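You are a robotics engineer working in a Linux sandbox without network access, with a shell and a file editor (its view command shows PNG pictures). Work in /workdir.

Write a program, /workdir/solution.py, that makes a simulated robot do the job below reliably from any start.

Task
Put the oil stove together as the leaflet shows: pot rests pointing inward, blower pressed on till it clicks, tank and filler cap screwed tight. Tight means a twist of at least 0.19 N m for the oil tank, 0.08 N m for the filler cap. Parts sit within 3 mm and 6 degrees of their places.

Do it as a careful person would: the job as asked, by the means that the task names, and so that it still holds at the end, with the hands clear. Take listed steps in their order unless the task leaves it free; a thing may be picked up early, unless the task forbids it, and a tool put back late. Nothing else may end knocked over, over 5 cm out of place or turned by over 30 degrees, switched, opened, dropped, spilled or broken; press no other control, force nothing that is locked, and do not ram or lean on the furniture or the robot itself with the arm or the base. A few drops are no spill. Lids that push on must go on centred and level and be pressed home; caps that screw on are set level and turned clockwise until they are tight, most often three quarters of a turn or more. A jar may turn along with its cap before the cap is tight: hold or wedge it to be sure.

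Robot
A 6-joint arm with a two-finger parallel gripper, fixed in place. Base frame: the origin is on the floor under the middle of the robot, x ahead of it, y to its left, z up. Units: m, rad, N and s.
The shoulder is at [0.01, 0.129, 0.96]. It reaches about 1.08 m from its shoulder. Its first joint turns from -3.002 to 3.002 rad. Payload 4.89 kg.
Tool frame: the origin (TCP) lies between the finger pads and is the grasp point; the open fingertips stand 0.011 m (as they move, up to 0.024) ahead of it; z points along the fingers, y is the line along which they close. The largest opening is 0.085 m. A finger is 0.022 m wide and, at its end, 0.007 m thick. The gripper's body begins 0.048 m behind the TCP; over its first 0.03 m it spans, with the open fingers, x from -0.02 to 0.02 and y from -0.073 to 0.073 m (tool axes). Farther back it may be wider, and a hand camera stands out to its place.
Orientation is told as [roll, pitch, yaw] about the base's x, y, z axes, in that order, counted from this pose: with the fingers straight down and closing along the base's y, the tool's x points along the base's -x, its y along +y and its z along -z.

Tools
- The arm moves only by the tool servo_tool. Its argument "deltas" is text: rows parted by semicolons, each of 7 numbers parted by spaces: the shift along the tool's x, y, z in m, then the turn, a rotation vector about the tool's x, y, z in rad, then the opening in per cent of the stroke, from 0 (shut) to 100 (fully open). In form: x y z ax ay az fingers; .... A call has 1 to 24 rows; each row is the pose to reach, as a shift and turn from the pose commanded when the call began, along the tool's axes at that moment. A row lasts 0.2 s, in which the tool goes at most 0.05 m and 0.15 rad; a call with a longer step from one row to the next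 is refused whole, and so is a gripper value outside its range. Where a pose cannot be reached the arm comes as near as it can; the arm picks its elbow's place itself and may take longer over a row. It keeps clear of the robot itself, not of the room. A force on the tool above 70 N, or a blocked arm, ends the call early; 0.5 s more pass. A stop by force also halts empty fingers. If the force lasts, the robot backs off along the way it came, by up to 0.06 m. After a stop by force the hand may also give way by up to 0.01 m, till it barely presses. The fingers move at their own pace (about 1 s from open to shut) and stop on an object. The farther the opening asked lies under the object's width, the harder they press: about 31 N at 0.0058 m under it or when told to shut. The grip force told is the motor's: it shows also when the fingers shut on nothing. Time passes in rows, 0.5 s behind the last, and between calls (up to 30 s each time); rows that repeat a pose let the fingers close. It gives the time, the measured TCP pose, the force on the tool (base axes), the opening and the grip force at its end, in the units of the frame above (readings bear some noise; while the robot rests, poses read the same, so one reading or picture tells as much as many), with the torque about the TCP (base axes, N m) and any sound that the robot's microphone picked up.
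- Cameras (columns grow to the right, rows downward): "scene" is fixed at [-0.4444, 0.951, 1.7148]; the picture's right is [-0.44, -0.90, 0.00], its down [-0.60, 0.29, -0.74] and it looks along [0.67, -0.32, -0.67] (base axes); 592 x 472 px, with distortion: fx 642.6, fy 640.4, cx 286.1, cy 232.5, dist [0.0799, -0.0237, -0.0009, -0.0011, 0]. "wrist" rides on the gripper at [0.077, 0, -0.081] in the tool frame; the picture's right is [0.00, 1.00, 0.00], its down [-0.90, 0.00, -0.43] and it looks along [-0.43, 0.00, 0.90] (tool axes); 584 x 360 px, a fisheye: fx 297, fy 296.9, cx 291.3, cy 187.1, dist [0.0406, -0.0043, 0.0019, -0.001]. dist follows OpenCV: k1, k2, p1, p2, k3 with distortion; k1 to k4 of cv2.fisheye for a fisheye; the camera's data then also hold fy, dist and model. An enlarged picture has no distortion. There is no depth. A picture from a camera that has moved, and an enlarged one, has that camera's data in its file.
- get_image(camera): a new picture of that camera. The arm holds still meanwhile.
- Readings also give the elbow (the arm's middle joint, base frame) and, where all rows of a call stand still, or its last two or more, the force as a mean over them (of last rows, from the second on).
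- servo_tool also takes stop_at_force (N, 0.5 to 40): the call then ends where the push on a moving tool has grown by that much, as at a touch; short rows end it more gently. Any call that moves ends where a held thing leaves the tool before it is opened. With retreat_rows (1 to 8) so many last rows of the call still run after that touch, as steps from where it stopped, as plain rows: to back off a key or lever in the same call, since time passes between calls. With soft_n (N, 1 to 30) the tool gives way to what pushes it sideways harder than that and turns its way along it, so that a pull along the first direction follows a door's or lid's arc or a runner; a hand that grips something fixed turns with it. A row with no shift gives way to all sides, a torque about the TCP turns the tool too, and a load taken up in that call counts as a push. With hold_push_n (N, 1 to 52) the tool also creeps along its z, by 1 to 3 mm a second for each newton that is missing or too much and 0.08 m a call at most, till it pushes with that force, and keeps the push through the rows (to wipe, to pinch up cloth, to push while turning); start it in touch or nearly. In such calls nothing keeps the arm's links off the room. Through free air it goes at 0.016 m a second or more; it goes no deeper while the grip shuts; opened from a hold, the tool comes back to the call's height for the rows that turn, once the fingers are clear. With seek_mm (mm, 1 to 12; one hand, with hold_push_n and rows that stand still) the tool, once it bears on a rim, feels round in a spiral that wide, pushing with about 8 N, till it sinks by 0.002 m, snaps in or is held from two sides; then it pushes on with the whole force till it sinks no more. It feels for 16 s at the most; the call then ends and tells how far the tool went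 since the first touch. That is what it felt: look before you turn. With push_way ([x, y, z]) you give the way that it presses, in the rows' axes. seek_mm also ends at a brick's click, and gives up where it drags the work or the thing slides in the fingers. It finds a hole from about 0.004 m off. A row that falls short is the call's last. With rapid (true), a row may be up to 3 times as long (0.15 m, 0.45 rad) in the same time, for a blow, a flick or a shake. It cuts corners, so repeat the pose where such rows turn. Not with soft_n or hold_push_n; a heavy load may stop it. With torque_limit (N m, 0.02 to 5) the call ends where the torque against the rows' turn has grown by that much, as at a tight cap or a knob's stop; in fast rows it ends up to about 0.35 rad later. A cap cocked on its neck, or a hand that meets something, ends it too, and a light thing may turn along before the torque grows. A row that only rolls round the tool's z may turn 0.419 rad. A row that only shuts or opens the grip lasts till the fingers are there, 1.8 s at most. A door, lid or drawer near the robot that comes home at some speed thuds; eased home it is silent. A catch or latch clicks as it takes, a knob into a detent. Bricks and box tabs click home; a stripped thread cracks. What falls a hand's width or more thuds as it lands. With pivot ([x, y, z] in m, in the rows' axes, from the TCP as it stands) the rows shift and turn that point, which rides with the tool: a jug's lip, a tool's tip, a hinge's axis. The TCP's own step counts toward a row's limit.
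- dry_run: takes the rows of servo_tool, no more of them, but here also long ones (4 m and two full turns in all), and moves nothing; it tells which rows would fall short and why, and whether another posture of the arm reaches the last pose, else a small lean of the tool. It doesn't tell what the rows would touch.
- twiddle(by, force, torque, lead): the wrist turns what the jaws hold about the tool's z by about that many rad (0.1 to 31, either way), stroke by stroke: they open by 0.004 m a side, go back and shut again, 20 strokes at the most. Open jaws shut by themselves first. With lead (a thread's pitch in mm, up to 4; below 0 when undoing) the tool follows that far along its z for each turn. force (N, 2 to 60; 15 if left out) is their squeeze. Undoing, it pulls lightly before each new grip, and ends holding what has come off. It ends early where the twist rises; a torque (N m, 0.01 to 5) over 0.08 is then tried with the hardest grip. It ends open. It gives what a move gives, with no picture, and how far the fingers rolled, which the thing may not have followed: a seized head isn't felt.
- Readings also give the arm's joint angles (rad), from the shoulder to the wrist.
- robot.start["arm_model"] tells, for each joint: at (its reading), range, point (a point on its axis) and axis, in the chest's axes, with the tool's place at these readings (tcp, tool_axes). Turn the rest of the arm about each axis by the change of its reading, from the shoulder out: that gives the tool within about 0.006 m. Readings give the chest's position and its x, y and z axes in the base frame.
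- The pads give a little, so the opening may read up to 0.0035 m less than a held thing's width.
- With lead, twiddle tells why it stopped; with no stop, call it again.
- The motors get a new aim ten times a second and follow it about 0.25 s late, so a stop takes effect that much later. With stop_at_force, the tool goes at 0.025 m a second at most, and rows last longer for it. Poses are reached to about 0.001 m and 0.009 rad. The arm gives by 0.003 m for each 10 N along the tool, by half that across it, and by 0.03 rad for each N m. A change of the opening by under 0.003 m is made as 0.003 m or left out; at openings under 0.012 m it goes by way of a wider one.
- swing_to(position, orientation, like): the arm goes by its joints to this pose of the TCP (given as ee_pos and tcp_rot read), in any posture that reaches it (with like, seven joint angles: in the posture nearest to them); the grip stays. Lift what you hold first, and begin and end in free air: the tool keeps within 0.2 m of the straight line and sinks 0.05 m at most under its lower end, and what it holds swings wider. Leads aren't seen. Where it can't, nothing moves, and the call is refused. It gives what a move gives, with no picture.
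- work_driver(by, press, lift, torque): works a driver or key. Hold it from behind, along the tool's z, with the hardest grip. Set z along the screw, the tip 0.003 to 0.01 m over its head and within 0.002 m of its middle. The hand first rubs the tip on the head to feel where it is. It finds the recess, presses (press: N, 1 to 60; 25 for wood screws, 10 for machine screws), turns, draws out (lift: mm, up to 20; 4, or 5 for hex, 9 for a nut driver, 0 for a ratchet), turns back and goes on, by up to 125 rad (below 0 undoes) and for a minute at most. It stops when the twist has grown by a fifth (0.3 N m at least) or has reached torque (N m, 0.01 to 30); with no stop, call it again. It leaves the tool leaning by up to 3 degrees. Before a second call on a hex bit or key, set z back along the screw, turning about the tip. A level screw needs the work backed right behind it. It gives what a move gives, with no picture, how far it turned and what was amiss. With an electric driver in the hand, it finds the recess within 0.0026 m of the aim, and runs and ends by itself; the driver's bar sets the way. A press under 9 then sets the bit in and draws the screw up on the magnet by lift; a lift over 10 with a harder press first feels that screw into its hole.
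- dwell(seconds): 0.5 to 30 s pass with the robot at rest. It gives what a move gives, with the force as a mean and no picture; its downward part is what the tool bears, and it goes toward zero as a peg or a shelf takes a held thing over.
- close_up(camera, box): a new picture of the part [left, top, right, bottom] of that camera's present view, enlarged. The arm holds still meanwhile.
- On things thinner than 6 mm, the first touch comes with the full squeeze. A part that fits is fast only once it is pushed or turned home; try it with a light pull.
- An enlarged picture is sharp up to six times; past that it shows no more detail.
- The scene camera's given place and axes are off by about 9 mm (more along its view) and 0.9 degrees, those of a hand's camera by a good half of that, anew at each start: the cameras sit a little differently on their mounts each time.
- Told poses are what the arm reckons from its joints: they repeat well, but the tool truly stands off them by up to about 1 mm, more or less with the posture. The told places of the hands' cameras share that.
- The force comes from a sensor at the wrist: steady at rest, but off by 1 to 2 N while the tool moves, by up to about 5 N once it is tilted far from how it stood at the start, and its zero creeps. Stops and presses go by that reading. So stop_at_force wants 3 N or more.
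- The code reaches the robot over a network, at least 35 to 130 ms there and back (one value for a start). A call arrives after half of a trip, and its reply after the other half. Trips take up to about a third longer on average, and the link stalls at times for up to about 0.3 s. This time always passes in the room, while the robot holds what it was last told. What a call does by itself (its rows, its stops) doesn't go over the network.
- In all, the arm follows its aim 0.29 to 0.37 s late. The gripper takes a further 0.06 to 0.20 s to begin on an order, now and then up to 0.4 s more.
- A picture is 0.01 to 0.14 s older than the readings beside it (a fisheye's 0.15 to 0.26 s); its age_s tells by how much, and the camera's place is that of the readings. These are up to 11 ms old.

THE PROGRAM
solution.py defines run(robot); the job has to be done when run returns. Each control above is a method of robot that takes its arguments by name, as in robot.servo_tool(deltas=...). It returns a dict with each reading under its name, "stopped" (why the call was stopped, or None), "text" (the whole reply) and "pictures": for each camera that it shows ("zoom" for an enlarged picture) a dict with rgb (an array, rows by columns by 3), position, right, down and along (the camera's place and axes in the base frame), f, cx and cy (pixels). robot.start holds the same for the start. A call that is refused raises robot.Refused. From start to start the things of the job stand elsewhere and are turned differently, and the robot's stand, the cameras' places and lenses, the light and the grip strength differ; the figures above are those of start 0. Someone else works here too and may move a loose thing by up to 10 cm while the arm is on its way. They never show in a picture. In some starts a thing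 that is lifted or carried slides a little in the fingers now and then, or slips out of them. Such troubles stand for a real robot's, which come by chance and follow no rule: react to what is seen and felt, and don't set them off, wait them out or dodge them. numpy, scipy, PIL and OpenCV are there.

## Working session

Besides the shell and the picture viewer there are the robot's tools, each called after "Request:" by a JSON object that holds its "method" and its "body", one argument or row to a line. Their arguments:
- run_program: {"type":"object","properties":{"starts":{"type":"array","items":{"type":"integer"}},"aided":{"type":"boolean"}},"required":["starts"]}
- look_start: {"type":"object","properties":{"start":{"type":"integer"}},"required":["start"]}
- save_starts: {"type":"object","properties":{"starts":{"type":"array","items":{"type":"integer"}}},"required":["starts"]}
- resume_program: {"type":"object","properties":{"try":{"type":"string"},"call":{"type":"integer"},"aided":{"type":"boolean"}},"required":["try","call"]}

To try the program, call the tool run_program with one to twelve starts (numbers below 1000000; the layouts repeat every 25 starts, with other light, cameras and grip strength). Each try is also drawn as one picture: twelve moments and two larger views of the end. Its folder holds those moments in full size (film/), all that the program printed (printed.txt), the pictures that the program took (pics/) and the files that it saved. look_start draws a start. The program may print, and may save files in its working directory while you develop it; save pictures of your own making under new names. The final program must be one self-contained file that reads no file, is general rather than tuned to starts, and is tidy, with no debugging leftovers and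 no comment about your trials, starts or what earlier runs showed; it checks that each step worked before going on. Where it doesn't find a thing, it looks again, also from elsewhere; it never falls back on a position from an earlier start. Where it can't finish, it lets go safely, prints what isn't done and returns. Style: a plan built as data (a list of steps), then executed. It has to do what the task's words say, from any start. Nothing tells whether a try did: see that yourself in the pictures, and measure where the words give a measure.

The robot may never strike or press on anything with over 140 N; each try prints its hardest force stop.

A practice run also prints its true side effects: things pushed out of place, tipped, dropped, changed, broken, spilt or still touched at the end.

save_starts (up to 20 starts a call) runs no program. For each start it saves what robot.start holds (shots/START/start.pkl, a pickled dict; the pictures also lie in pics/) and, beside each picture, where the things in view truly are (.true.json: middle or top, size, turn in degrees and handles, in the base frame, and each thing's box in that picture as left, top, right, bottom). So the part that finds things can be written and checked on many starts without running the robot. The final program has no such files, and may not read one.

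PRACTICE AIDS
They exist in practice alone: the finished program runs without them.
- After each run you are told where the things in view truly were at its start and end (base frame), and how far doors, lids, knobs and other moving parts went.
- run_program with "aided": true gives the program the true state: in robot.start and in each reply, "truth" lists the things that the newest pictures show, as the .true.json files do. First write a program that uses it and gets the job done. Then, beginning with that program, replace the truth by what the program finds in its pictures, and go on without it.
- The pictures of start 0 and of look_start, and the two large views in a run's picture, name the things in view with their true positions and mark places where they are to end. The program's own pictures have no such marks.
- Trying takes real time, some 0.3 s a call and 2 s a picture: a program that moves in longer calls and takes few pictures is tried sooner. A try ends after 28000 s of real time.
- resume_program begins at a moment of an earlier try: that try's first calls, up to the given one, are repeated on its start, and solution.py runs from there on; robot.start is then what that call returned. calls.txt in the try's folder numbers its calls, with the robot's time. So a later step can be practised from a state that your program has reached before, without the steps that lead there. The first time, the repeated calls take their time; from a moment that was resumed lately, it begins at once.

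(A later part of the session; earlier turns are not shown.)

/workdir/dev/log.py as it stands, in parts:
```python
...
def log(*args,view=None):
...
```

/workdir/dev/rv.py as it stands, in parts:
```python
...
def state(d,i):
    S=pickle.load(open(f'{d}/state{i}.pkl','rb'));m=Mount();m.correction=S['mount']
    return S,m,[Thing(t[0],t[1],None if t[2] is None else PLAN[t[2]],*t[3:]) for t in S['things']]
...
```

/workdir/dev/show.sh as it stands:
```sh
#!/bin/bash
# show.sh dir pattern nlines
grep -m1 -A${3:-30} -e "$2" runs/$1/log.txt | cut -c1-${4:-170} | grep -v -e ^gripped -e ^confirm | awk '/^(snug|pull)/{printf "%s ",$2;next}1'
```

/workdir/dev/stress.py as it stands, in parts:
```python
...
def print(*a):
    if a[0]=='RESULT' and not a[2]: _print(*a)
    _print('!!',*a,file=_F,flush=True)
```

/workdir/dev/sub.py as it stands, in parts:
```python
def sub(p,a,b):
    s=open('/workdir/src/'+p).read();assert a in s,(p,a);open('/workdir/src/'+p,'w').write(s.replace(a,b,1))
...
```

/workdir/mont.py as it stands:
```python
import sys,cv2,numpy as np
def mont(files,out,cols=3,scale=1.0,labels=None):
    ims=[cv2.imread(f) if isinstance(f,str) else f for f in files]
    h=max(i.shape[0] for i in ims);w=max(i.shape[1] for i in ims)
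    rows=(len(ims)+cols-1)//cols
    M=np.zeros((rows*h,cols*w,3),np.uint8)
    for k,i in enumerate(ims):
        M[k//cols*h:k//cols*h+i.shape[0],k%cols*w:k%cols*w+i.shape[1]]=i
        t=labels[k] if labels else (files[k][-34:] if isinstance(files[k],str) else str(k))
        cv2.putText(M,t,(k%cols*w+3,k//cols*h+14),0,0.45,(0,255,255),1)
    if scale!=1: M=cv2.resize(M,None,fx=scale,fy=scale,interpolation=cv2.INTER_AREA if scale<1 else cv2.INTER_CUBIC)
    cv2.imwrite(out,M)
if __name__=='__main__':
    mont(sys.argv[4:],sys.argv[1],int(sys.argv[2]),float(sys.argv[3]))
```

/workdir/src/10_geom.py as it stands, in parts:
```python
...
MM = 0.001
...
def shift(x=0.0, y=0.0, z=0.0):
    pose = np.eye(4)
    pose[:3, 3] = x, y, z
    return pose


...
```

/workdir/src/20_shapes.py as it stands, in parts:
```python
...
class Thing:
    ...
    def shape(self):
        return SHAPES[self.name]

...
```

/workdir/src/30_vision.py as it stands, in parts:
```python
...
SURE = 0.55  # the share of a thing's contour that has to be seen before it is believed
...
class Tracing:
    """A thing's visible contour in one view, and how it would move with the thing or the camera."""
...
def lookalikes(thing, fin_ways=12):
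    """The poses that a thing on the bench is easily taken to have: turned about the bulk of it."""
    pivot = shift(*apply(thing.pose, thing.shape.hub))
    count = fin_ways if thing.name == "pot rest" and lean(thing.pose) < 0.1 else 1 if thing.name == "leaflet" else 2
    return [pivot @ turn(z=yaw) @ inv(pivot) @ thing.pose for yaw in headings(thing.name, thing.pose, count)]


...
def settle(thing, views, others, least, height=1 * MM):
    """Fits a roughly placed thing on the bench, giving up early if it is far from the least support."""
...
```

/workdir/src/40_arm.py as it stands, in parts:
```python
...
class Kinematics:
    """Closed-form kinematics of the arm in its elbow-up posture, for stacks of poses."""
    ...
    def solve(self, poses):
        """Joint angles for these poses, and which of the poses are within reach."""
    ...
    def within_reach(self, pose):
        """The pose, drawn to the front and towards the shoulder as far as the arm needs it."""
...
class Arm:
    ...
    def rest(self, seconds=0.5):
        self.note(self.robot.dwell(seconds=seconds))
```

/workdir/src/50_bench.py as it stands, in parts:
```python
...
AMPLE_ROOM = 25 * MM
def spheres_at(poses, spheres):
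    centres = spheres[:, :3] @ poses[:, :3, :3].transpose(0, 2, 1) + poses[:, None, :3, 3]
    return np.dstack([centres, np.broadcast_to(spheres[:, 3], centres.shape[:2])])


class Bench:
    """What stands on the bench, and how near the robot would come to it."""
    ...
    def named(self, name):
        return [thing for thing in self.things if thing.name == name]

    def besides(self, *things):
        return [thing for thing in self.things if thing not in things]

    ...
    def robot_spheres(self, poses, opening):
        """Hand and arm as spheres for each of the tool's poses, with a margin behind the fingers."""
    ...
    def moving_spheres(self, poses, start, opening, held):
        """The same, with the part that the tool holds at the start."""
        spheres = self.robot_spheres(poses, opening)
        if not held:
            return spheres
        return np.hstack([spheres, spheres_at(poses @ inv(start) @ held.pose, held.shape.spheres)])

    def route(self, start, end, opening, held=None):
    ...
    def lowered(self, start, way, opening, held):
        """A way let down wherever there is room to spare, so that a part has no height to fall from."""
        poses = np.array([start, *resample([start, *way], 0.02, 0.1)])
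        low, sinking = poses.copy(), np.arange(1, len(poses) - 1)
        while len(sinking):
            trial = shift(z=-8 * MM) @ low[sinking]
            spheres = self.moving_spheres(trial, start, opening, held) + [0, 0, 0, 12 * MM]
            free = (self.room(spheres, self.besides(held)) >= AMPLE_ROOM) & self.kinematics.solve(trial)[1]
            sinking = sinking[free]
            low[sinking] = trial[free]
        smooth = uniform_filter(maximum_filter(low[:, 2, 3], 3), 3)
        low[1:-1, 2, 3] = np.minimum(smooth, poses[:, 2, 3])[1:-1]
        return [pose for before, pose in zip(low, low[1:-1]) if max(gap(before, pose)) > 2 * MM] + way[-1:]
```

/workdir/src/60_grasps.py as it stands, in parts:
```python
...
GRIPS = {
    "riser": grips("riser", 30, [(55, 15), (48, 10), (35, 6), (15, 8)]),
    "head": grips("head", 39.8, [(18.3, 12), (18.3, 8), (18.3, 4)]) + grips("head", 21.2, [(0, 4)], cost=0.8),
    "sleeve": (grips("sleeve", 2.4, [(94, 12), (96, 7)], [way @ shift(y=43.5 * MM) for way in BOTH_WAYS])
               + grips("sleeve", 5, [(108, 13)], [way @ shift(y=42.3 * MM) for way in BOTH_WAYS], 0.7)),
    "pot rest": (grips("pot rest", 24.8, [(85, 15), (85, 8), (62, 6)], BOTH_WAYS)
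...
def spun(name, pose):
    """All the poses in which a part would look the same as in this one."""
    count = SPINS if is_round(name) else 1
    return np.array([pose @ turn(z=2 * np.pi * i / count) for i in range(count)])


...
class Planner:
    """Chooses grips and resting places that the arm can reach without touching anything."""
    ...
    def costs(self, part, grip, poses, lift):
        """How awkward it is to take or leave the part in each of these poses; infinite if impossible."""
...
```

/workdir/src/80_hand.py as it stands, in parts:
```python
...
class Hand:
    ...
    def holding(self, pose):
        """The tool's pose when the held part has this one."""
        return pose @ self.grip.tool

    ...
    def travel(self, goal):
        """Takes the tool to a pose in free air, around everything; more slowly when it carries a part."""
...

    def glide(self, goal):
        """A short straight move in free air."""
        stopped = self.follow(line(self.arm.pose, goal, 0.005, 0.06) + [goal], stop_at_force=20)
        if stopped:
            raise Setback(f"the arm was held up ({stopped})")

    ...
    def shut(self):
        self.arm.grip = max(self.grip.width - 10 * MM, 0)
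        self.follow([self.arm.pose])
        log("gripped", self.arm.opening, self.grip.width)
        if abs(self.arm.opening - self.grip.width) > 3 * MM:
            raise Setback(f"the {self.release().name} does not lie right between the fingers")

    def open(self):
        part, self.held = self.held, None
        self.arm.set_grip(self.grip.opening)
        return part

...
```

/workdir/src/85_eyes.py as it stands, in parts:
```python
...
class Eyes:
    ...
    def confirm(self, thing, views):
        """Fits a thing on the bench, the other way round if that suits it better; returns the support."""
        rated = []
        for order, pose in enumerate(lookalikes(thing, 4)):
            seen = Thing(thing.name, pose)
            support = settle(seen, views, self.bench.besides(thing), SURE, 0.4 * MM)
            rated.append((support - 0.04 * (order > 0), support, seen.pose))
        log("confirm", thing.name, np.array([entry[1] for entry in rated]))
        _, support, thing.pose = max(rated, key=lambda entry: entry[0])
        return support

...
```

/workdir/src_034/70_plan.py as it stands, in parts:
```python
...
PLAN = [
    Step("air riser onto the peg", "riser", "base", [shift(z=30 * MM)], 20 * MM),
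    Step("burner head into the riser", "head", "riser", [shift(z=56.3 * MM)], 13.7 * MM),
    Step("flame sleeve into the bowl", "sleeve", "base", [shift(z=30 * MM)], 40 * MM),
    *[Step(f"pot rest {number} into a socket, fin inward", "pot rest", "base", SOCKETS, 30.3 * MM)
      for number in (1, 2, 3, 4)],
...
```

Request:
{"method": "run_program", "body": {
  "starts": [86,87,88,89,90,91,92,93]
}}

```text
start 86: the program ran to its end; ended at 912 s after 496 calls; force stops 0; side effects: none; picture: runs/037_start86/film.png
truly, at the start (base frame, m): stove base middle [0.681, 0.567, 0.791], turned -44.0 degrees; air riser middle [0.437, 0.742, 0.775], turned -95.0 degrees; brass burner head middle [0.353, 0.744, 0.753], turned -122.0 degrees; flame sleeve middle [0.499, 0.81, 0.794], turned 123.0 degrees; pot rest middle [0.849, 0.17, 0.795], turned 97.0 degrees; pot rest middle [0.663, 0.331, 0.795], turned 6.0 degrees; pot rest middle [0.705, 0.273, 0.795], turned 56.0 degrees; pot rest middle [0.959, 0.562, 0.795], turned 65.0 degrees; battery blower middle [0.503, 0.501, 0.767], turned 142.0 degrees; oil tank middle [0.343, 0.628, 0.768], turned -144.0 degrees; filler cap middle [0.908, 0.259, 0.747], turned -95.0 degrees
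truly, at the end (base frame, m): stove base middle [0.681, 0.567, 0.791], turned -44.0 degrees; air riser middle [0.681, 0.568, 0.807], turned -113.0 degrees; brass burner head middle [0.682, 0.567, 0.842], turned -149.0 degrees; flame sleeve middle [0.425, 1.268, 0.783], turned -81.0 degrees; pot rest middle [0.849, 0.17, 0.795], turned 97.0 degrees; pot rest middle [0.663, 0.331, 0.795], turned 6.0 degrees; pot rest middle [0.705, 0.273, 0.795], turned 56.0 degrees; pot rest middle [0.959, 0.562, 0.795], turned 65.0 degrees; battery blower middle [0.503, 0.501, 0.767], turned 142.0 degrees; oil tank middle [0.154, 0.835, 0.768], turned -46.0 degrees; filler cap middle [0.908, 0.259, 0.747], turned -95.0 degrees
flame sleeve into the bowl: the arm was held up on its way (None)
flame sleeve into the bowl: the sleeve slipped out of the fingers
flame sleeve into the bowl: the sleeve is not to be seen
flame sleeve into the bowl: the sleeve is not to be seen
flame sleeve into the bowl: the sleeve is not to be seen
flame sleeve into the bowl: the sleeve is not to be seen
flame sleeve into the bowl: the sleeve is not to be seen
flame sleeve into the bowl: the sleeve is not to be seen
Not done: flame sleeve into the bowl; pot rest 1 into a socket, fin inward; pot rest 2 into a socket, fin inward; pot rest 3 into a socket, fin inward; pot rest 4 into a socket, fin inward; blower pressed onto the spigot; oil tank screwed onto the valve; filler cap screwed onto the tank

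start 87: the program ran to its end; ended at 865 s after 395 calls; force stops 0; side effects: none; picture: runs/037_start87/film.png
truly, at the start (base frame, m): stove base middle [0.72, -0.326, 0.791], turned -133.0 degrees; air riser middle [0.826, -0.032, 0.775], turned 147.0 degrees; brass burner head middle [0.674, -0.132, 0.753], turned 175.0 degrees; flame sleeve middle [0.904, -0.109, 0.794], turned -56.0 degrees; pot rest middle [0.52, -0.753, 0.795], turned 100.0 degrees; pot rest middle [0.34, -0.572, 0.795], turned 0.0 degrees; pot rest middle [0.363, -0.396, 0.795], turned -177.0 degrees; pot rest middle [0.587, -0.566, 0.795], turned 140.0 degrees; battery blower middle [0.869, 0.085, 0.767], turned -34.0 degrees; oil tank middle [1.104, -0.246, 0.768], turned 27.0 degrees; filler cap middle [0.489, -0.306, 0.747], turned -132.0 degrees
truly, at the end (base frame, m): stove base middle [0.719, -0.326, 0.791], turned -133.0 degrees; air riser middle [0.719, -0.326, 0.807], turned 110.0 degrees; brass burner head middle [0.718, -0.326, 0.842], turned 148.0 degrees; flame sleeve middle [0.72, -0.326, 0.826], turned -64.0 degrees; pot rest middle [0.674, -0.284, 0.852], turned 137.0 degrees; pot rest middle [0.762, -0.281, 0.852], turned 47.0 degrees; pot rest middle [0.677, -0.372, 0.852], turned -133.0 degrees; pot rest middle [0.765, -0.369, 0.852], turned -43.0 degrees; battery blower middle [0.832, -0.205, 0.813], turned 116.0 degrees; oil tank middle [0.607, -0.447, 0.882], turned -83.0 degrees; filler cap middle [0.607, -0.447, 0.926], turned -161.0 degrees
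The stove is put together.

start 88: the program ran to its end; ended at 749 s after 383 calls; force stops 0; side effects: none; picture: runs/037_start88/film.png
truly, at the start (base frame, m): stove base middle [0.56, 0.574, 0.791], turned -45.0 degrees; air riser middle [0.295, 0.863, 0.775], turned 139.0 degrees; brass burner head middle [0.288, 0.643, 0.753], turned 100.0 degrees; flame sleeve middle [0.482, 0.927, 0.794], turned -25.0 degrees; pot rest middle [0.814, 0.5, 0.795], turned -152.0 degrees; pot rest middle [0.519, 0.379, 0.795], turned 177.0 degrees; pot rest middle [0.888, 0.3, 0.795], turned 44.0 degrees; pot rest middle [0.701, 0.382, 0.795], turned 18.0 degrees; battery blower middle [0.638, 0.754, 0.767], turned 167.0 degrees; oil tank middle [0.363, 0.745, 0.768], turned -122.0 degrees; filler cap middle [0.432, 0.451, 0.747], turned -44.0 degrees
truly, at the end (base frame, m): stove base middle [0.56, 0.574, 0.791], turned -45.0 degrees; air riser middle [0.56, 0.574, 0.807], turned 119.0 degrees; brass burner head middle [0.56, 0.574, 0.842], turned 86.0 degrees; flame sleeve middle [0.56, 0.574, 0.826], turned -48.0 degrees; pot rest middle [0.516, 0.53, 0.852], turned -135.0 degrees; pot rest middle [0.516, 0.618, 0.852], turned 136.0 degrees; pot rest middle [0.604, 0.618, 0.852], turned 45.0 degrees; pot rest middle [0.604, 0.53, 0.852], turned -45.0 degrees; battery blower middle [0.443, 0.691, 0.813], turned -174.0 degrees; oil tank middle [0.363, 0.745, 0.768], turned -122.0 degrees; filler cap middle [0.432, 0.451, 0.747], turned -44.0 degrees
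oil tank screwed onto the valve: the tank is not as it was
oil tank screwed onto the valve: the tank is not as it was
oil tank screwed onto the valve: the tank is not as it was
oil tank screwed onto the valve: the tank is not as it was
oil tank screwed onto the valve: the tank is not as it was
oil tank screwed onto the valve: the tank is not as it was
oil tank screwed onto the valve: the tank is not as it was
oil tank screwed onto the valve: the tank is not as it was
Not done: oil tank screwed onto the valve; filler cap screwed onto the tank

start 89: the program ran to its end; ended at 959 s after 488 calls; force stops 0; side effects: none; picture: runs/037_start89/film.png
truly, at the start (base frame, m): stove base middle [0.424, 0.581, 0.791], turned 44.0 degrees; air riser middle [0.409, 0.859, 0.775], turned -3.0 degrees; brass burner head middle [0.181, 0.643, 0.753], turned -53.0 degrees; flame sleeve middle [0.185, 0.846, 0.794], turned -126.0 degrees; pot rest middle [0.585, 0.369, 0.795], turned 156.0 degrees; pot rest middle [0.565, 0.269, 0.795], turned 109.0 degrees; pot rest middle [0.544, 0.464, 0.795], turned 77.0 degrees; pot rest middle [0.692, 0.141, 0.795], turned -140.0 degrees; battery blower middle [0.156, 0.568, 0.767], turned -50.0 degrees; oil tank middle [0.301, 0.723, 0.768], turned 147.0 degrees; filler cap middle [0.64, 0.399, 0.747], turned 43.0 degrees
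truly, at the end (base frame, m): stove base middle [0.424, 0.581, 0.791], turned 44.0 degrees; air riser middle [0.425, 0.582, 0.807], turned -28.0 degrees; brass burner head middle [0.425, 0.582, 0.842], turned 49.0 degrees; flame sleeve middle [0.425, 0.581, 0.826], turned -156.0 degrees; pot rest middle [0.467, 0.536, 0.852], turned -46.0 degrees; pot rest middle [0.382, 0.626, 0.852], turned 133.0 degrees; pot rest middle [0.469, 0.624, 0.852], turned 44.0 degrees; pot rest middle [0.38, 0.538, 0.852], turned -137.0 degrees; battery blower middle [0.305, 0.468, 0.813], turned -136.0 degrees; oil tank middle [0.572, 1.046, 0.768], turned 37.0 degrees; filler cap middle [0.64, 0.399, 0.747], turned 43.0 degrees
burner head into the riser: the head slipped out of the fingers
burner head into the riser: the head slipped out of the fingers
pot rest 4 into a socket, fin inward: the pot rest slipped out of the fingers
oil tank screwed onto the valve: the tank slipped out of the fingers
oil tank screwed onto the valve: the tank slipped out of the fingers
oil tank screwed onto the valve: the arm cannot get at the tank
oil tank screwed onto the valve: the arm cannot get at the tank
oil tank screwed onto the valve: the arm cannot get at the tank
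oil tank screwed onto the valve: the arm cannot get at the tank
oil tank screwed onto the valve: the arm cannot get at the tank
oil tank screwed onto the valve: the arm cannot get at the tank
Not done: oil tank screwed onto the valve; filler cap screwed onto the tank

start 90: the program ran to its end; ended at 844 s after 402 calls; force stops 0; side effects: none; picture: runs/037_start90/film.png
truly, at the start (base frame, m): stove base middle [0.627, 0.55, 0.791], turned -40.0 degrees; air riser middle [0.552, 0.862, 0.775], turned 55.0 degrees; brass burner head middle [0.241, 0.774, 0.753], turned 14.0 degrees; flame sleeve middle [0.416, 0.891, 0.794], turned -56.0 degrees; pot rest middle [0.727, 0.282, 0.795], turned 76.0 degrees; pot rest middle [0.987, 0.251, 0.795], turned 98.0 degrees; pot rest middle [0.579, 0.32, 0.795], turned 12.0 degrees; pot rest middle [0.848, 0.395, 0.795], turned 157.0 degrees; battery blower middle [0.475, 0.44, 0.767], turned 145.0 degrees; oil tank middle [0.434, 0.742, 0.768], turned -132.0 degrees; filler cap middle [0.781, 0.101, 0.747], turned 115.0 degrees
truly, at the end (base frame, m): stove base middle [0.627, 0.55, 0.791], turned -40.0 degrees; air riser middle [0.627, 0.55, 0.807], turned 36.0 degrees; brass burner head middle [0.627, 0.55, 0.842], turned -26.0 degrees; flame sleeve middle [0.626, 0.551, 0.826], turned -109.0 degrees; pot rest middle [0.667, 0.598, 0.852], turned 49.0 degrees; pot rest middle [0.579, 0.591, 0.852], turned 140.0 degrees; pot rest middle [0.674, 0.51, 0.852], turned -40.0 degrees; pot rest middle [0.587, 0.503, 0.852], turned -130.0 degrees; battery blower middle [0.501, 0.657, 0.813], turned -145.0 degrees; oil tank middle [0.753, 0.444, 0.882], turned -97.0 degrees; filler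 cap middle [0.753, 0.444, 0.926], turned 121.0 degrees
The stove is put together.

start 91: the program ran to its end; ended at 857 s after 427 calls; force stops 0; side effects: none; picture: runs/037_start91/film.png
truly, at the start (base frame, m): stove base middle [0.533, 0.471, 0.791], turned -45.0 degrees; air riser middle [0.139, 0.602, 0.775], turned 103.0 degrees; brass burner head middle [0.37, 0.398, 0.753], turned -69.0 degrees; flame sleeve middle [0.275, 0.784, 0.794], turned 152.0 degrees; pot rest middle [0.849, 0.174, 0.795], turned 168.0 degrees; pot rest middle [0.624, 0.115, 0.795], turned 7.0 degrees; pot rest middle [0.903, 0.404, 0.795], turned 104.0 degrees; pot rest middle [0.767, 0.467, 0.795], turned 168.0 degrees; battery blower middle [0.141, 0.737, 0.767], turned -1.0 degrees; oil tank middle [0.239, 0.565, 0.768], turned 25.0 degrees; filler cap middle [0.422, 0.338, 0.747], turned -159.0 degrees
truly, at the end (base frame, m): stove base middle [0.534, 0.471, 0.791], turned -45.0 degrees; air riser middle [0.534, 0.471, 0.807], turned 56.0 degrees; brass burner head middle [0.534, 0.471, 0.842], turned -66.0 degrees; flame sleeve middle [0.534, 0.472, 0.826], turned 119.0 degrees; pot rest middle [0.489, 0.515, 0.852], turned 135.0 degrees; pot rest middle [0.577, 0.515, 0.852], turned 44.0 degrees; pot rest middle [0.578, 0.427, 0.852], turned -45.0 degrees; pot rest middle [0.49, 0.427, 0.852], turned -135.0 degrees; battery blower middle [0.417, 0.588, 0.813], turned -142.0 degrees; oil tank middle [0.65, 0.354, 0.882], turned 0.0 degrees; filler cap middle [0.65, 0.354, 0.926], turned 167.0 degrees
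oil tank screwed onto the valve: the tank does not lie right between the fingers
The stove is put together.

start 92: the program ran to its end; ended at 1078 s after 531 calls; force stops 0; side effects: none; picture: runs/037_start92/film.png
truly, at the start (base frame, m): stove base middle [0.548, -0.341, 0.791], turned -170.0 degrees; air riser middle [0.972, -0.167, 0.775], turned 171.0 degrees; brass burner head middle [0.876, -0.043, 0.753], turned -43.0 degrees; flame sleeve middle [0.863, -0.219, 0.794], turned 75.0 degrees; pot rest middle [0.402, -0.441, 0.774], turned 84.0 degrees; pot rest middle [0.271, -0.653, 0.795], turned 96.0 degrees; pot rest middle [0.452, -0.793, 0.795], turned 125.0 degrees; pot rest middle [0.685, -0.578, 0.795], turned -23.0 degrees; battery blower middle [0.81, 0.049, 0.767], turned -165.0 degrees; oil tank middle [0.733, -0.066, 0.768], turned -71.0 degrees; filler cap middle [0.245, -0.484, 0.747], turned -63.0 degrees
truly, at the end (base frame, m): stove base middle [0.547, -0.338, 0.791], turned -171.0 degrees; air riser middle [0.547, -0.339, 0.807], turned 141.0 degrees; brass burner head middle [0.547, -0.339, 0.842], turned -82.0 degrees; flame sleeve middle [0.548, -0.339, 0.826], turned 49.0 degrees; pot rest middle [0.609, -0.328, 0.852], turned 10.0 degrees; pot rest middle [0.486, -0.348, 0.852], turned -170.0 degrees; pot rest middle [0.537, -0.277, 0.852], turned 99.0 degrees; pot rest middle [0.557, -0.4, 0.852], turned -80.0 degrees; battery blower middle [0.71, -0.312, 0.813], turned 84.0 degrees; oil tank middle [0.384, -0.365, 0.882], turned 114.0 degrees; filler cap middle [0.384, -0.365, 0.926], turned -78.0 degrees
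pot rest 4 into a socket, fin inward: the pot rest is caught on something
pot rest 4 into a socket, fin inward: the pot rest is caught on something
pot rest 4 into a socket, fin inward: the pot rest is caught on something
pot rest 4 into a socket, fin inward: the pot rest is not as it was
The stove is put together.

start 93: the program ran to its end; ended at 838 s after 408 calls; force stops 0; side effects: none; picture: runs/037_start93/film.png
truly, at the start (base frame, m): stove base middle [0.658, 0.487, 0.791], turned 46.0 degrees; air riser middle [0.347, 0.861, 0.775], turned 77.0 degrees; brass burner head middle [0.378, 0.65, 0.753], turned 128.0 degrees; flame sleeve middle [0.563, 0.752, 0.794], turned -10.0 degrees; pot rest middle [0.783, 0.391, 0.795], turned -147.0 degrees; pot rest middle [0.673, 0.239, 0.795], turned 90.0 degrees; pot rest middle [0.904, 0.208, 0.795], turned -128.0 degrees; pot rest middle [0.808, 0.238, 0.795], turned -110.0 degrees; battery blower middle [0.237, 0.794, 0.767], turned 33.0 degrees; oil tank middle [0.408, 0.534, 0.768], turned -67.0 degrees; filler cap middle [0.708, 0.303, 0.747], turned 131.0 degrees
truly, at the end (base frame, m): stove base middle [0.658, 0.487, 0.791], turned 46.0 degrees; air riser middle [0.658, 0.487, 0.807], turned 45.0 degrees; brass burner head middle [0.659, 0.488, 0.842], turned 105.0 degrees; flame sleeve middle [0.657, 0.487, 0.826], turned -34.0 degrees; pot rest middle [0.613, 0.53, 0.852], turned 136.0 degrees; pot rest middle [0.702, 0.444, 0.852], turned -44.0 degrees; pot rest middle [0.614, 0.443, 0.852], turned -134.0 degrees; pot rest middle [0.701, 0.532, 0.852], turned 46.0 degrees; battery blower middle [0.543, 0.369, 0.813], turned -164.0 degrees; oil tank middle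 [0.772, 0.606, 0.882], turned -89.0 degrees; filler cap middle [0.772, 0.606, 0.926], turned 32.0 degrees
The stove is put together.
```

```bash
cd /workdir; dev/show.sh 037_start86 '== flame' 22 190; grep -A8 'creep lift' runs/037_start86/trace.txt | tail -9 | cut -c1-250 | head -7; echo; dev/show.sh 037_start88 '== oil' 16 190; grep ^confirm runs/037_start88/log.txt | tail -3
```

```text
== flame sleeve into the bowl : 198.7
move True <498.4 810.5 738.6 mm -0.0 0.1 93.2 deg> <0.0 43.5 112.8 mm 0.0 180.0 0.0 deg> <681.1 566.9 771.4 mm -0.0 0.1 31.2 deg>
loose 0.8053 <-0.7 -0.2 0.7 mm 0.0 -0.1 2.5 deg> #16
held [0.931 0.93 0.929 0.932] <0.0 0.9 0.4 mm -0.6 -0.4 0.0 deg> #17
!! flame sleeve into the bowl: the arm was held up on its way (None)
lost <683.1 501.6 854.5 mm -0.7 0.3 30.5 deg> stopped in row 7: the held thing left the tool; the commanded pose is now the measured one 0 
!! flame sleeve into the bowl: the sleeve slipped out of the fingers
gone tank #18
found sleeve False
found tank False
missing ['sleeve', 'tank'] #19
on seat? 0.2158 <-1.0 -1.4 -2.3 mm -1.1 0.9 0.4 deg> #20
found sleeve False
found tank False <188.3 867.2 767.4 mm 102.2 40.2 -102.2 deg>
missing ['sleeve'] #21
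found sleeve True
missing ['sleeve'] #22
!! flame sleeve into the bowl: the sleeve is not to be seen
found sleeve False
missing ['sleeve'] #23
on seat? 0.221 <0.2 -2.2 -2.0 mm -2.4 -0.7 0.1 deg> #24
: 211.9 creep lift 5 {'stop_at_force': 14} <455.6 806.0 877.0 mm 133.2 -120.6 0.2 deg> err [0.3 0.2 -0.6] 0.2deg [-0.3 0.1 -4.8] [-0.02 0.14 -0.01] 0.003 
: 221.7 travel line_up 31  <653.0 614.5 959.7 mm -49.7 172.6 1.7 deg> err [-6.05 10.8 28.6] 2.2deg [-14.6 22.6 45.8] [0.46 0.54 0.19] 0.0061 
: 223.8 travel set_down 19  <661.6 540.1 967.7 mm 47.2 -173.3 2.4 deg> err [28.4 85.8 89.5] 0.9deg [-0.1 1 -1.7] [-0.14 0.01 0] 0.0 stopped in row 7: the held thing left the tool; the commanded pose is now the measured one
: 224.9 withdraw let_go 2  <661.0 541.1 997.9 mm 47.2 -173.3 2.6 deg> err [-0.597 0.167 0.212] 0.1deg [-0.4 0.1 -1.9] [0 -0.06 -0.01] 0.0 
: 226.8 withdraw let_go 6  <661.2 540.4 1077.0 mm 47.2 -173.3 2.6 deg> err [0.2 -0.7 -0.9] 0.0deg [-0.5 0.8 -0.4] [-0.1 -0.07 -0.01] 0.0 
: 228.9 let_go recover 1  <661.1 540.3 1077.7 mm 47.2 -173.2 2.6 deg> err [-0.1 -0.1 0.7] 0.1deg [-0.28 0.66 -0.17] [-0.11 -0.03 -0.01] 0.0847 
: 231.2 travel circle 8  <628.3 510.6 995.3 mm -60.9 159.2 5.7 deg> err [0.296 0.661 -0.223] 0.3deg [0.1 0.6 0.2] [-0.08 0.01 -0.01] 0.0847 

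== oil tank screwed onto the valve : 504.6
move False <387.2 785.5 766.8 mm 45.4 -81.5 45.3 deg> <1.1 0.0 56.9 mm -0.0 -130.0 -0.0 deg> <281.1 710.6 739.3 mm 0.0 0.0 135.0 deg>
loose 0.9753 <-0.1 -0.6 73.6 mm 180.0 -0.0 0.2 deg> #58
!! oil tank screwed onto the valve: the tank is not as it was
missing [] #59
move False <349.0 722.7 766.7 mm -54.6 73.6 33.8 deg> <-11.3 0.0 44.0 mm 0.0 80.0 0.0 deg> <295.0 755.3 767.4 mm 76.0 73.0 -92.3 deg>
loose 0.9076 <-0.5 -0.3 73.1 mm -173.8 -46.5 0.4 deg> #60
!! oil tank screwed onto the valve: the tank is not as it was
missing [] #61
move False <387.7 784.7 767.4 mm 45.2 -81.4 45.3 deg> <1.1 0.0 56.9 mm -0.0 -130.0 -0.0 deg> <281.1 710.6 739.3 mm 0.0 0.0 135.0 deg>
loose 0.9742 <-0.7 0.1 73.0 mm -179.9 0.0 -0.5 deg> #62
!! oil tank screwed onto the valve: the tank is not as it was
missing [] #63
move False <349.0 722.8 766.9 mm -54.5 73.5 33.8 deg> <-11.3 0.0 44.0 mm 0.0 80.0 0.0 deg> <295.0 755.3 767.4 mm 76.0 73.0 -92.3 deg>
confirm tank [0.694 0.91]
confirm tank [0.918 0.971]
confirm tank [0.673 0.909]
```

View /workdir/runs/037_start86/film.png

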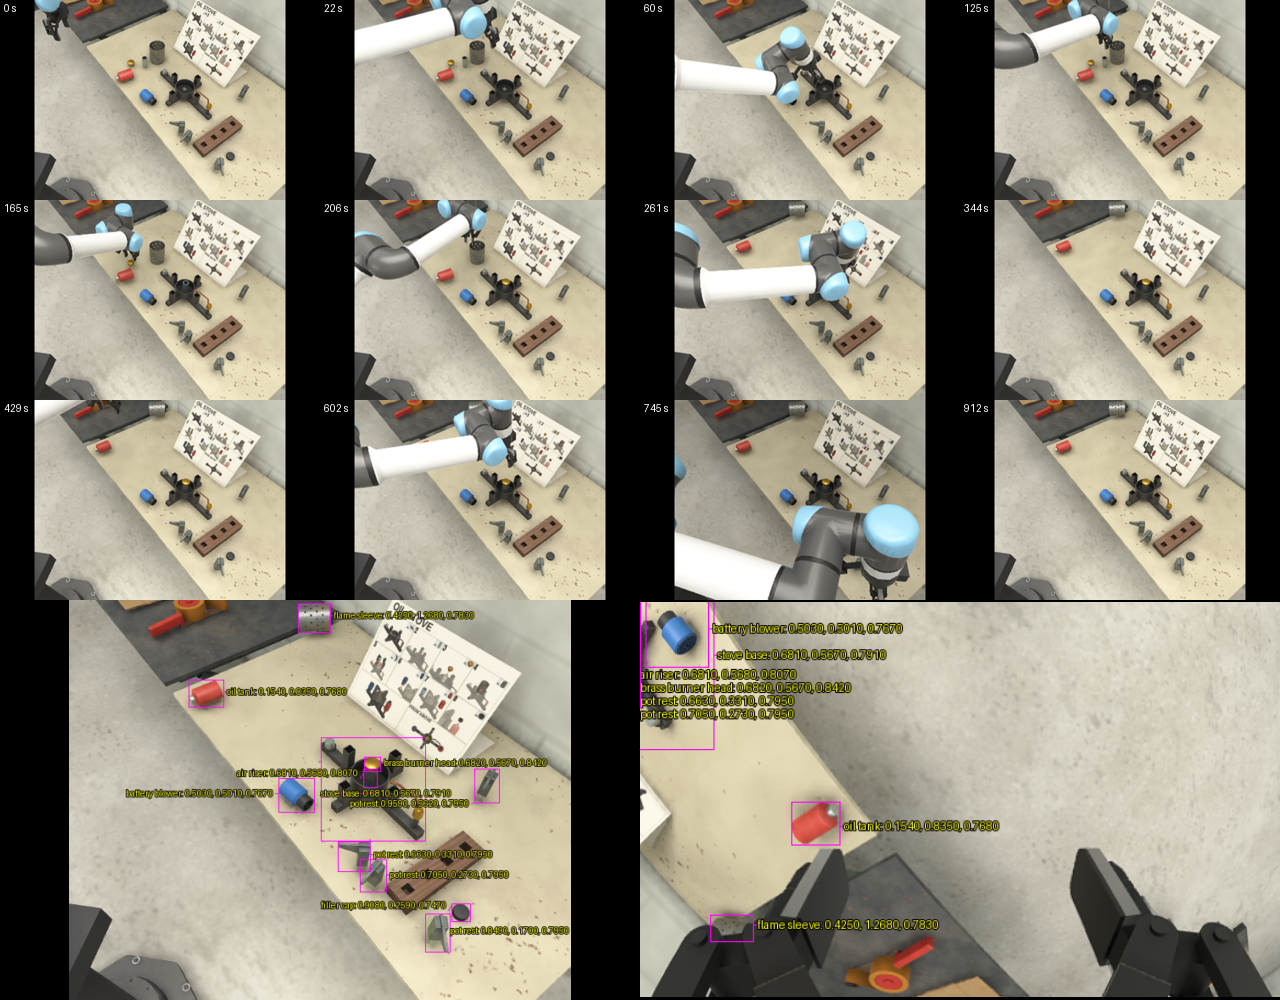

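```bash
cd /workdir && python mont.py v/a.png 4 0.62 runs/037_start88/o0{58,59,60,61}.jpg $(ls runs/037_start89/o*.jpg | tail -1) runs/037_start86/o017.jpg; grep -A12 '^== oil' runs/037_start89/log.txt | grep -v -e ^gri -e ^conf| cut -c1-150; grep '^found tank' runs/037_start89/log.txt | tail -1; grep -B3 -A6 'does not lie' runs/037_start91/log.txt | cut -c1-150
```

```text
== oil tank screwed onto the valve : 622.6
move False <339.6 697.7 767.1 mm -108.7 32.2 108.4 deg> <-0.9 0.0 57.1 mm 0.0 140.0 0.0 deg> <217.0 714.0 739.4 mm 0.0 0.0 45.0 deg>
loose 0.907 <-0.6 -0.0 -0.2 mm 0.2 -0.0 0.0 deg> #65
held [0.988 1 1 1] <0.1 -0.1 1.0 mm 0.3 -0.1 -0.2 deg> #66
lost <264.3 705.8 796.8 mm -35.3 2.5 62.2 deg> stopped in row 5: the held thing left the tool; the commanded pose is now the measured one 0.0459 heard
!! oil tank screwed onto the valve: the tank slipped out of the fingers
found tank False <440.5 737.3 767.1 mm -80.9 61.1 80.8 deg>
missing [] #67
move False <440.5 737.3 767.1 mm -37.9 -93.6 -79.5 deg> <10.8 0.0 34.2 mm -0.0 -120.0 -0.0 deg> <217.0 734.0 739.4 mm -0.0 -0.0 -150.0 deg>
loose 0.9465 <0.4 -0.1 0.3 mm 0.2 0.0 0.0 deg> #68
found tank False <543.3 1084.6 767.1 mm 41.1 83.0 -41.1 deg>
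wring 2.094 <649.4 354.2 834.4 mm 0.2 0.2 44.4 deg> [-3.9 1.8 2.9] [-0.25 -0.06 -0.06] 
again <-0.6 -0.3 0.6 mm -0.4 -0.2 -0.0 deg>
gripped 0.0591 0.056
!! oil tank screwed onto the valve: the tank does not lie right between the fingers
missing [] #69
move True <649.4 353.6 833.4 mm 0.1 0.0 179.7 deg> <0.0 0.0 57.5 mm 0.0 180.0 0.0 deg> <649.4 353.6 834.0 mm 0.1 0.0 179.7 deg>
confirm tank [0.883]
loose 0.883 <-0.1 -0.1 3.2 mm -0.0 0.0 -2.7 deg> #70
gripped 0.0557 0.056
wring 5.498 <649.7 353.6 834.7 mm -0.1 -0.3 -138.2 deg> [-0.2 1.1 3.4] [-0.07 -0.01 0.08] 
```

View /workdir/v/a.png

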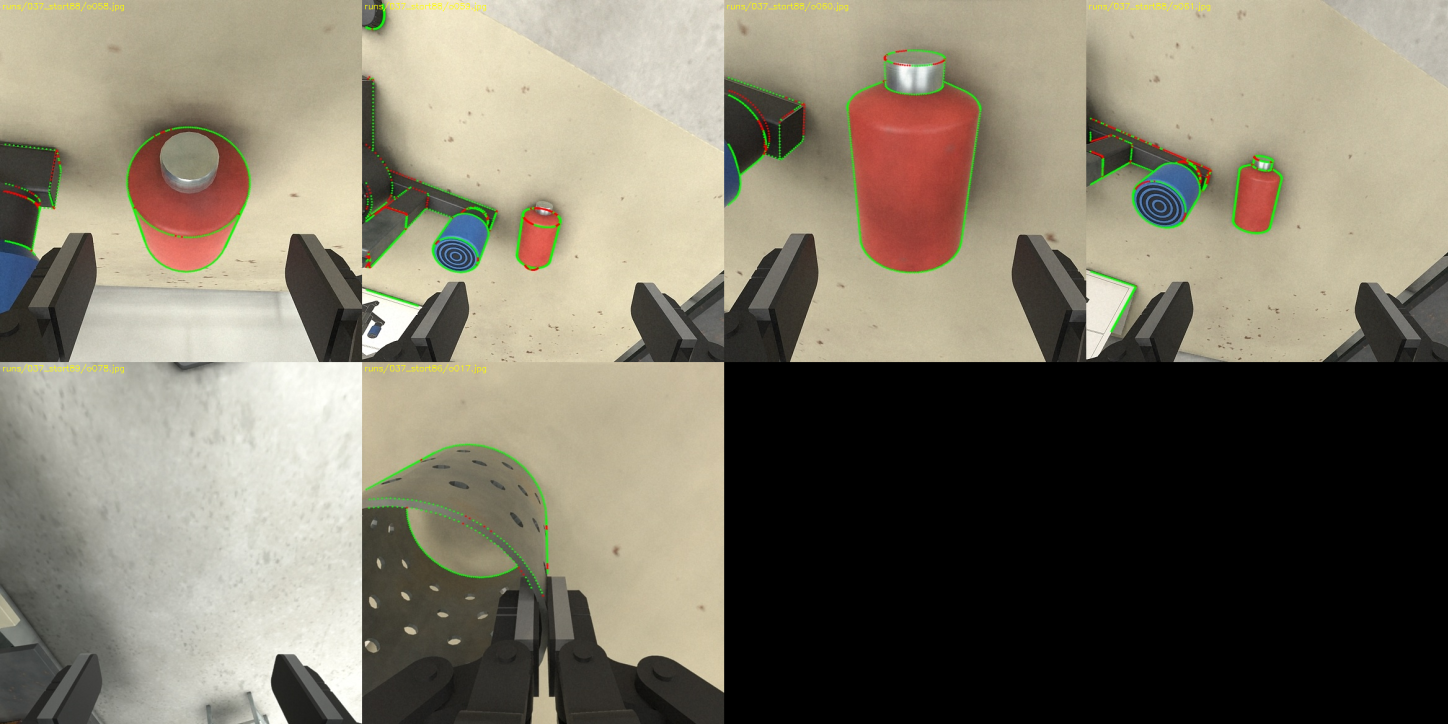

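```bash
cd /workdir && cat > /tmp/p4.py <<'E'
from sub import *
sub('85_eyes.py','''        rated = []
        for order, pose in enumerate(lookalikes(thing, 4)):
            seen = Thing(thing.name, pose)
            support = settle(seen, views, self.bench.besides(thing), SURE, 0.4 * MM)
            rated.append((support - 0.04 * (order > 0), support, seen.pose))
        log("confirm", thing.name, np.array([entry[1] for entry in rated]))
''','''        rated, others = [], self.bench.besides(thing)
        for order, pose in enumerate(lookalikes(thing, 4)):
            seen = Thing(thing.name, pose)
            support = settle(seen, views, others, SURE, 0.4 * MM)
            length = sum(len(Tracing(seen, view, others, 5000).points) for view in views)
            rated.append(((support - 0.4 - 0.04 * (order > 0)) * length, support, seen.pose))
        log("confirm", thing.name, np.array([entry[1] for entry in rated]), np.array([entry[0] for entry in rated]))
''')
sub('80_hand.py','''        log("gripped", self.arm.opening, self.grip.width)
''','''        if abs(self.arm.opening - self.grip.width) > 2 * MM:
            self.arm.rest()
        log("gripped", self.arm.opening, self.grip.width)
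''')
sub('50_bench.py','''        """The same, with the part that the tool holds at the start."""''','''        """The same, with the part that the tool holds at the start and a margin for it to slide."""''')
sub('50_bench.py','''        return np.hstack([spheres, spheres_at(poses @ inv(start) @ held.pose, held.shape.spheres)])
''','''        part = spheres_at(poses @ inv(start) @ held.pose, held.shape.spheres)
        return np.hstack([spheres, part + [0, 0, -4 * MM, 8 * MM]])
''')
sub('50_bench.py','''            spheres = self.moving_spheres(trial, start, opening, held) + [0, 0, 0, 12 * MM]
            free = (self.room(spheres, self.besides(held)) >= AMPLE_ROOM) & self.kinematics.solve(trial)[1]
            sinking = sinking[free]
''','''            room = self.room(self.moving_spheres(trial, start, opening, held), self.besides(held))
            free = (room >= AMPLE_ROOM) & self.kinematics.solve(trial)[1]
            sinking = sinking[free]
''')
sub('80_hand.py','''    def glide(self''','''    def carry_over(self, pose):
        """Carries the held part to just so high over a pose that it would touch nothing if it had slid."""
        poses = np.array([shift(z=rise * MM) @ pose for rise in range(0, 90, 10)])
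        room = self.bench.room(spheres_at(poses, self.held.shape.spheres + [0, 0, 0, 6 * MM]), self.bench.besides(self.held))
        self.travel(self.bench.kinematics.within_reach(self.holding(poses[np.argmax(room)])))

    def glide(self''')
E
PYTHONPATH=dev python /tmp/p4.py; cat > t23.py <<'E'
exec(open('/workdir/dev/held.py').read())
for d in sorted(glob.glob('runs/03[57]*')):
    S,m,T=state(d,0)
    L=[l for l in open(d+'/log.txt')];i=[k for k,l in enumerate(L) if l.startswith('== flame')][0]
    print(d[-7:],re.findall(r'<.*?>',L[i+1])[1],end='; ')
S,m,T=state('runs/037_start86',2);K=Kinematics(S['start']);B=Bench(K,S['z'],T);P_=Planner(B);sl=B.named('sleeve')[0]
seat=B.named('base')[0].pose@PLAN[2].seats[0]
for g in GRIPS['sleeve']:
    if -g.tool[2,2]>.98 and g.tool[1,3]>0:
        tools=spun('sleeve',seat)@g.tool
        print(g.tool[:3,3],g.cost,[B.room(B.robot_spheres(tools,o),B.besides(sl)).max().round(4) for o in (g.opening,0.0184)],P_.costs(sl,g,spun('sleeve',seat),.046).min())
E
python t23.py
```

```text
start78 <-0.0 -43.5 112.8 mm 180.0 -0.0 0.0 deg>; start79 <0.0 43.5 112.8 mm 0.0 180.0 0.0 deg>; start80 <0.0 43.5 112.8 mm 0.0 180.0 0.0 deg>; start81 <0.0 43.5 112.8 mm 0.0 180.0 0.0 deg>; start82 <2.9 -43.5 112.6 mm -179.3 0.0 15.7 deg>; start83 <0.0 43.5 112.8 mm 0.0 180.0 0.0 deg>; start84 <0.0 43.5 112.8 mm 0.0 180.0 0.0 deg>; start85 <-0.0 -43.5 112.8 mm 180.0 -0.0 0.0 deg>; start86 <0.0 43.5 112.8 mm 0.0 180.0 0.0 deg>; start87 <-0.0 -43.5 112.8 mm 180.0 -0.0 0.0 deg>; start88 <-8.4 43.5 110.6 mm 0.0 150.0 0.0 deg>; start89 <0.0 43.5 112.8 mm 0.0 180.0 0.0 deg>; start90 <-2.9 43.5 112.6 mm 0.0 170.0 0.0 deg>; start91 <0.0 43.5 112.8 mm 0.0 180.0 0.0 deg>; start92 <-0.0 -43.5 112.8 mm 180.0 -0.0 0.0 deg>; start93 <0.0 43.5 112.8 mm 0.0 180.0 0.0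 deg>; [-0.0021  0.0435  0.1056] 0.0 [np.float64(0.0068), np.float64(0.0092)] 0.28943679379224624
[0.     0.0435 0.1058] 0.0 [np.float64(0.007), np.float64(0.0093)] 0.10955312509714682
[0.0021 0.0435 0.1056] 0.0 [np.float64(0.0068), np.float64(0.0091)] 0.2956571349276791
[-0.0029  0.0435  0.1126] 0.08 [np.float64(0.0119), np.float64(0.0136)] 0.21010197859837107
[0.     0.0435 0.1128] 0.08 [np.float64(0.0125), np.float64(0.0139)] 0.0326242634324695
[0.0029 0.0435 0.1126] 0.08 [np.float64(0.0118), np.float64(0.0135)] 0.21543339991961613
[-0.0019  0.0423  0.1187] 0.7 [np.float64(0.0162), np.float64(0.0177)] 0.1889321307772188
[0.     0.0423 0.1189] 0.7 [np.float64(0.0168), np.float64(0.0184)] 0.014535402121418082
[0.0019 0.0423 0.1187] 0.7 [np.float64(0.016), np.float64(0.0176)] 0.19483880265814404
```

```bash
cd /workdir; ls; wc -l src/*.py; cat mk.sh; cat dev/sub.py
```

```text
base_fit.pkl
dev
grip.pkl
load.py
m2.py
m3.py
m4.py
meas.pkl
meas.py
mk.sh
mont.py
o1.txt
o2.txt
pics
runs
shots
solution.py
src
src_030
src_034
src_old
start0
t.py
t10.py
t11.py
t12.py
t13.py
t14.py
t15.py
t16.py
t17.py
t18.py
t2.py
t20.py
t21.py
t22.py
t23.py
t3.py
t4.py
t5.py
t6.py
t7.py
t8.py
t9.py
tp.py
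tp_a.txt
tp_b.txt
tq.py
tq_a.txt
tq_b.txt
tr.py
ts.py
v
xlib.py
   85 src/10_geom.py
  236 src/20_shapes.py
  404 src/30_vision.py
  139 src/40_arm.py
  114 src/50_bench.py
  181 src/60_grasps.py
   38 src/70_plan.py
  161 src/80_hand.py
  223 src/85_eyes.py
  302 src/90_job.py
 1883 total
#!/bin/bash
# usage: mk.sh [extra files]
cd /workdir; cat src/*.py "$@" > solution.py; python -c "import ast;ast.parse(open('solution.py').read())"
def sub(p,a,b):
    s=open('/workdir/src/'+p).read();assert a in s,(p,a);open('/workdir/src/'+p,'w').write(s.replace(a,b,1))
def between(p,a,z,b):
    s=open('/workdir/src/'+p).read();i=s.index(a);j=s.index(z,i) if z else len(s);open('/workdir/src/'+p,'w').write(s[:i]+b+s[j:])
```

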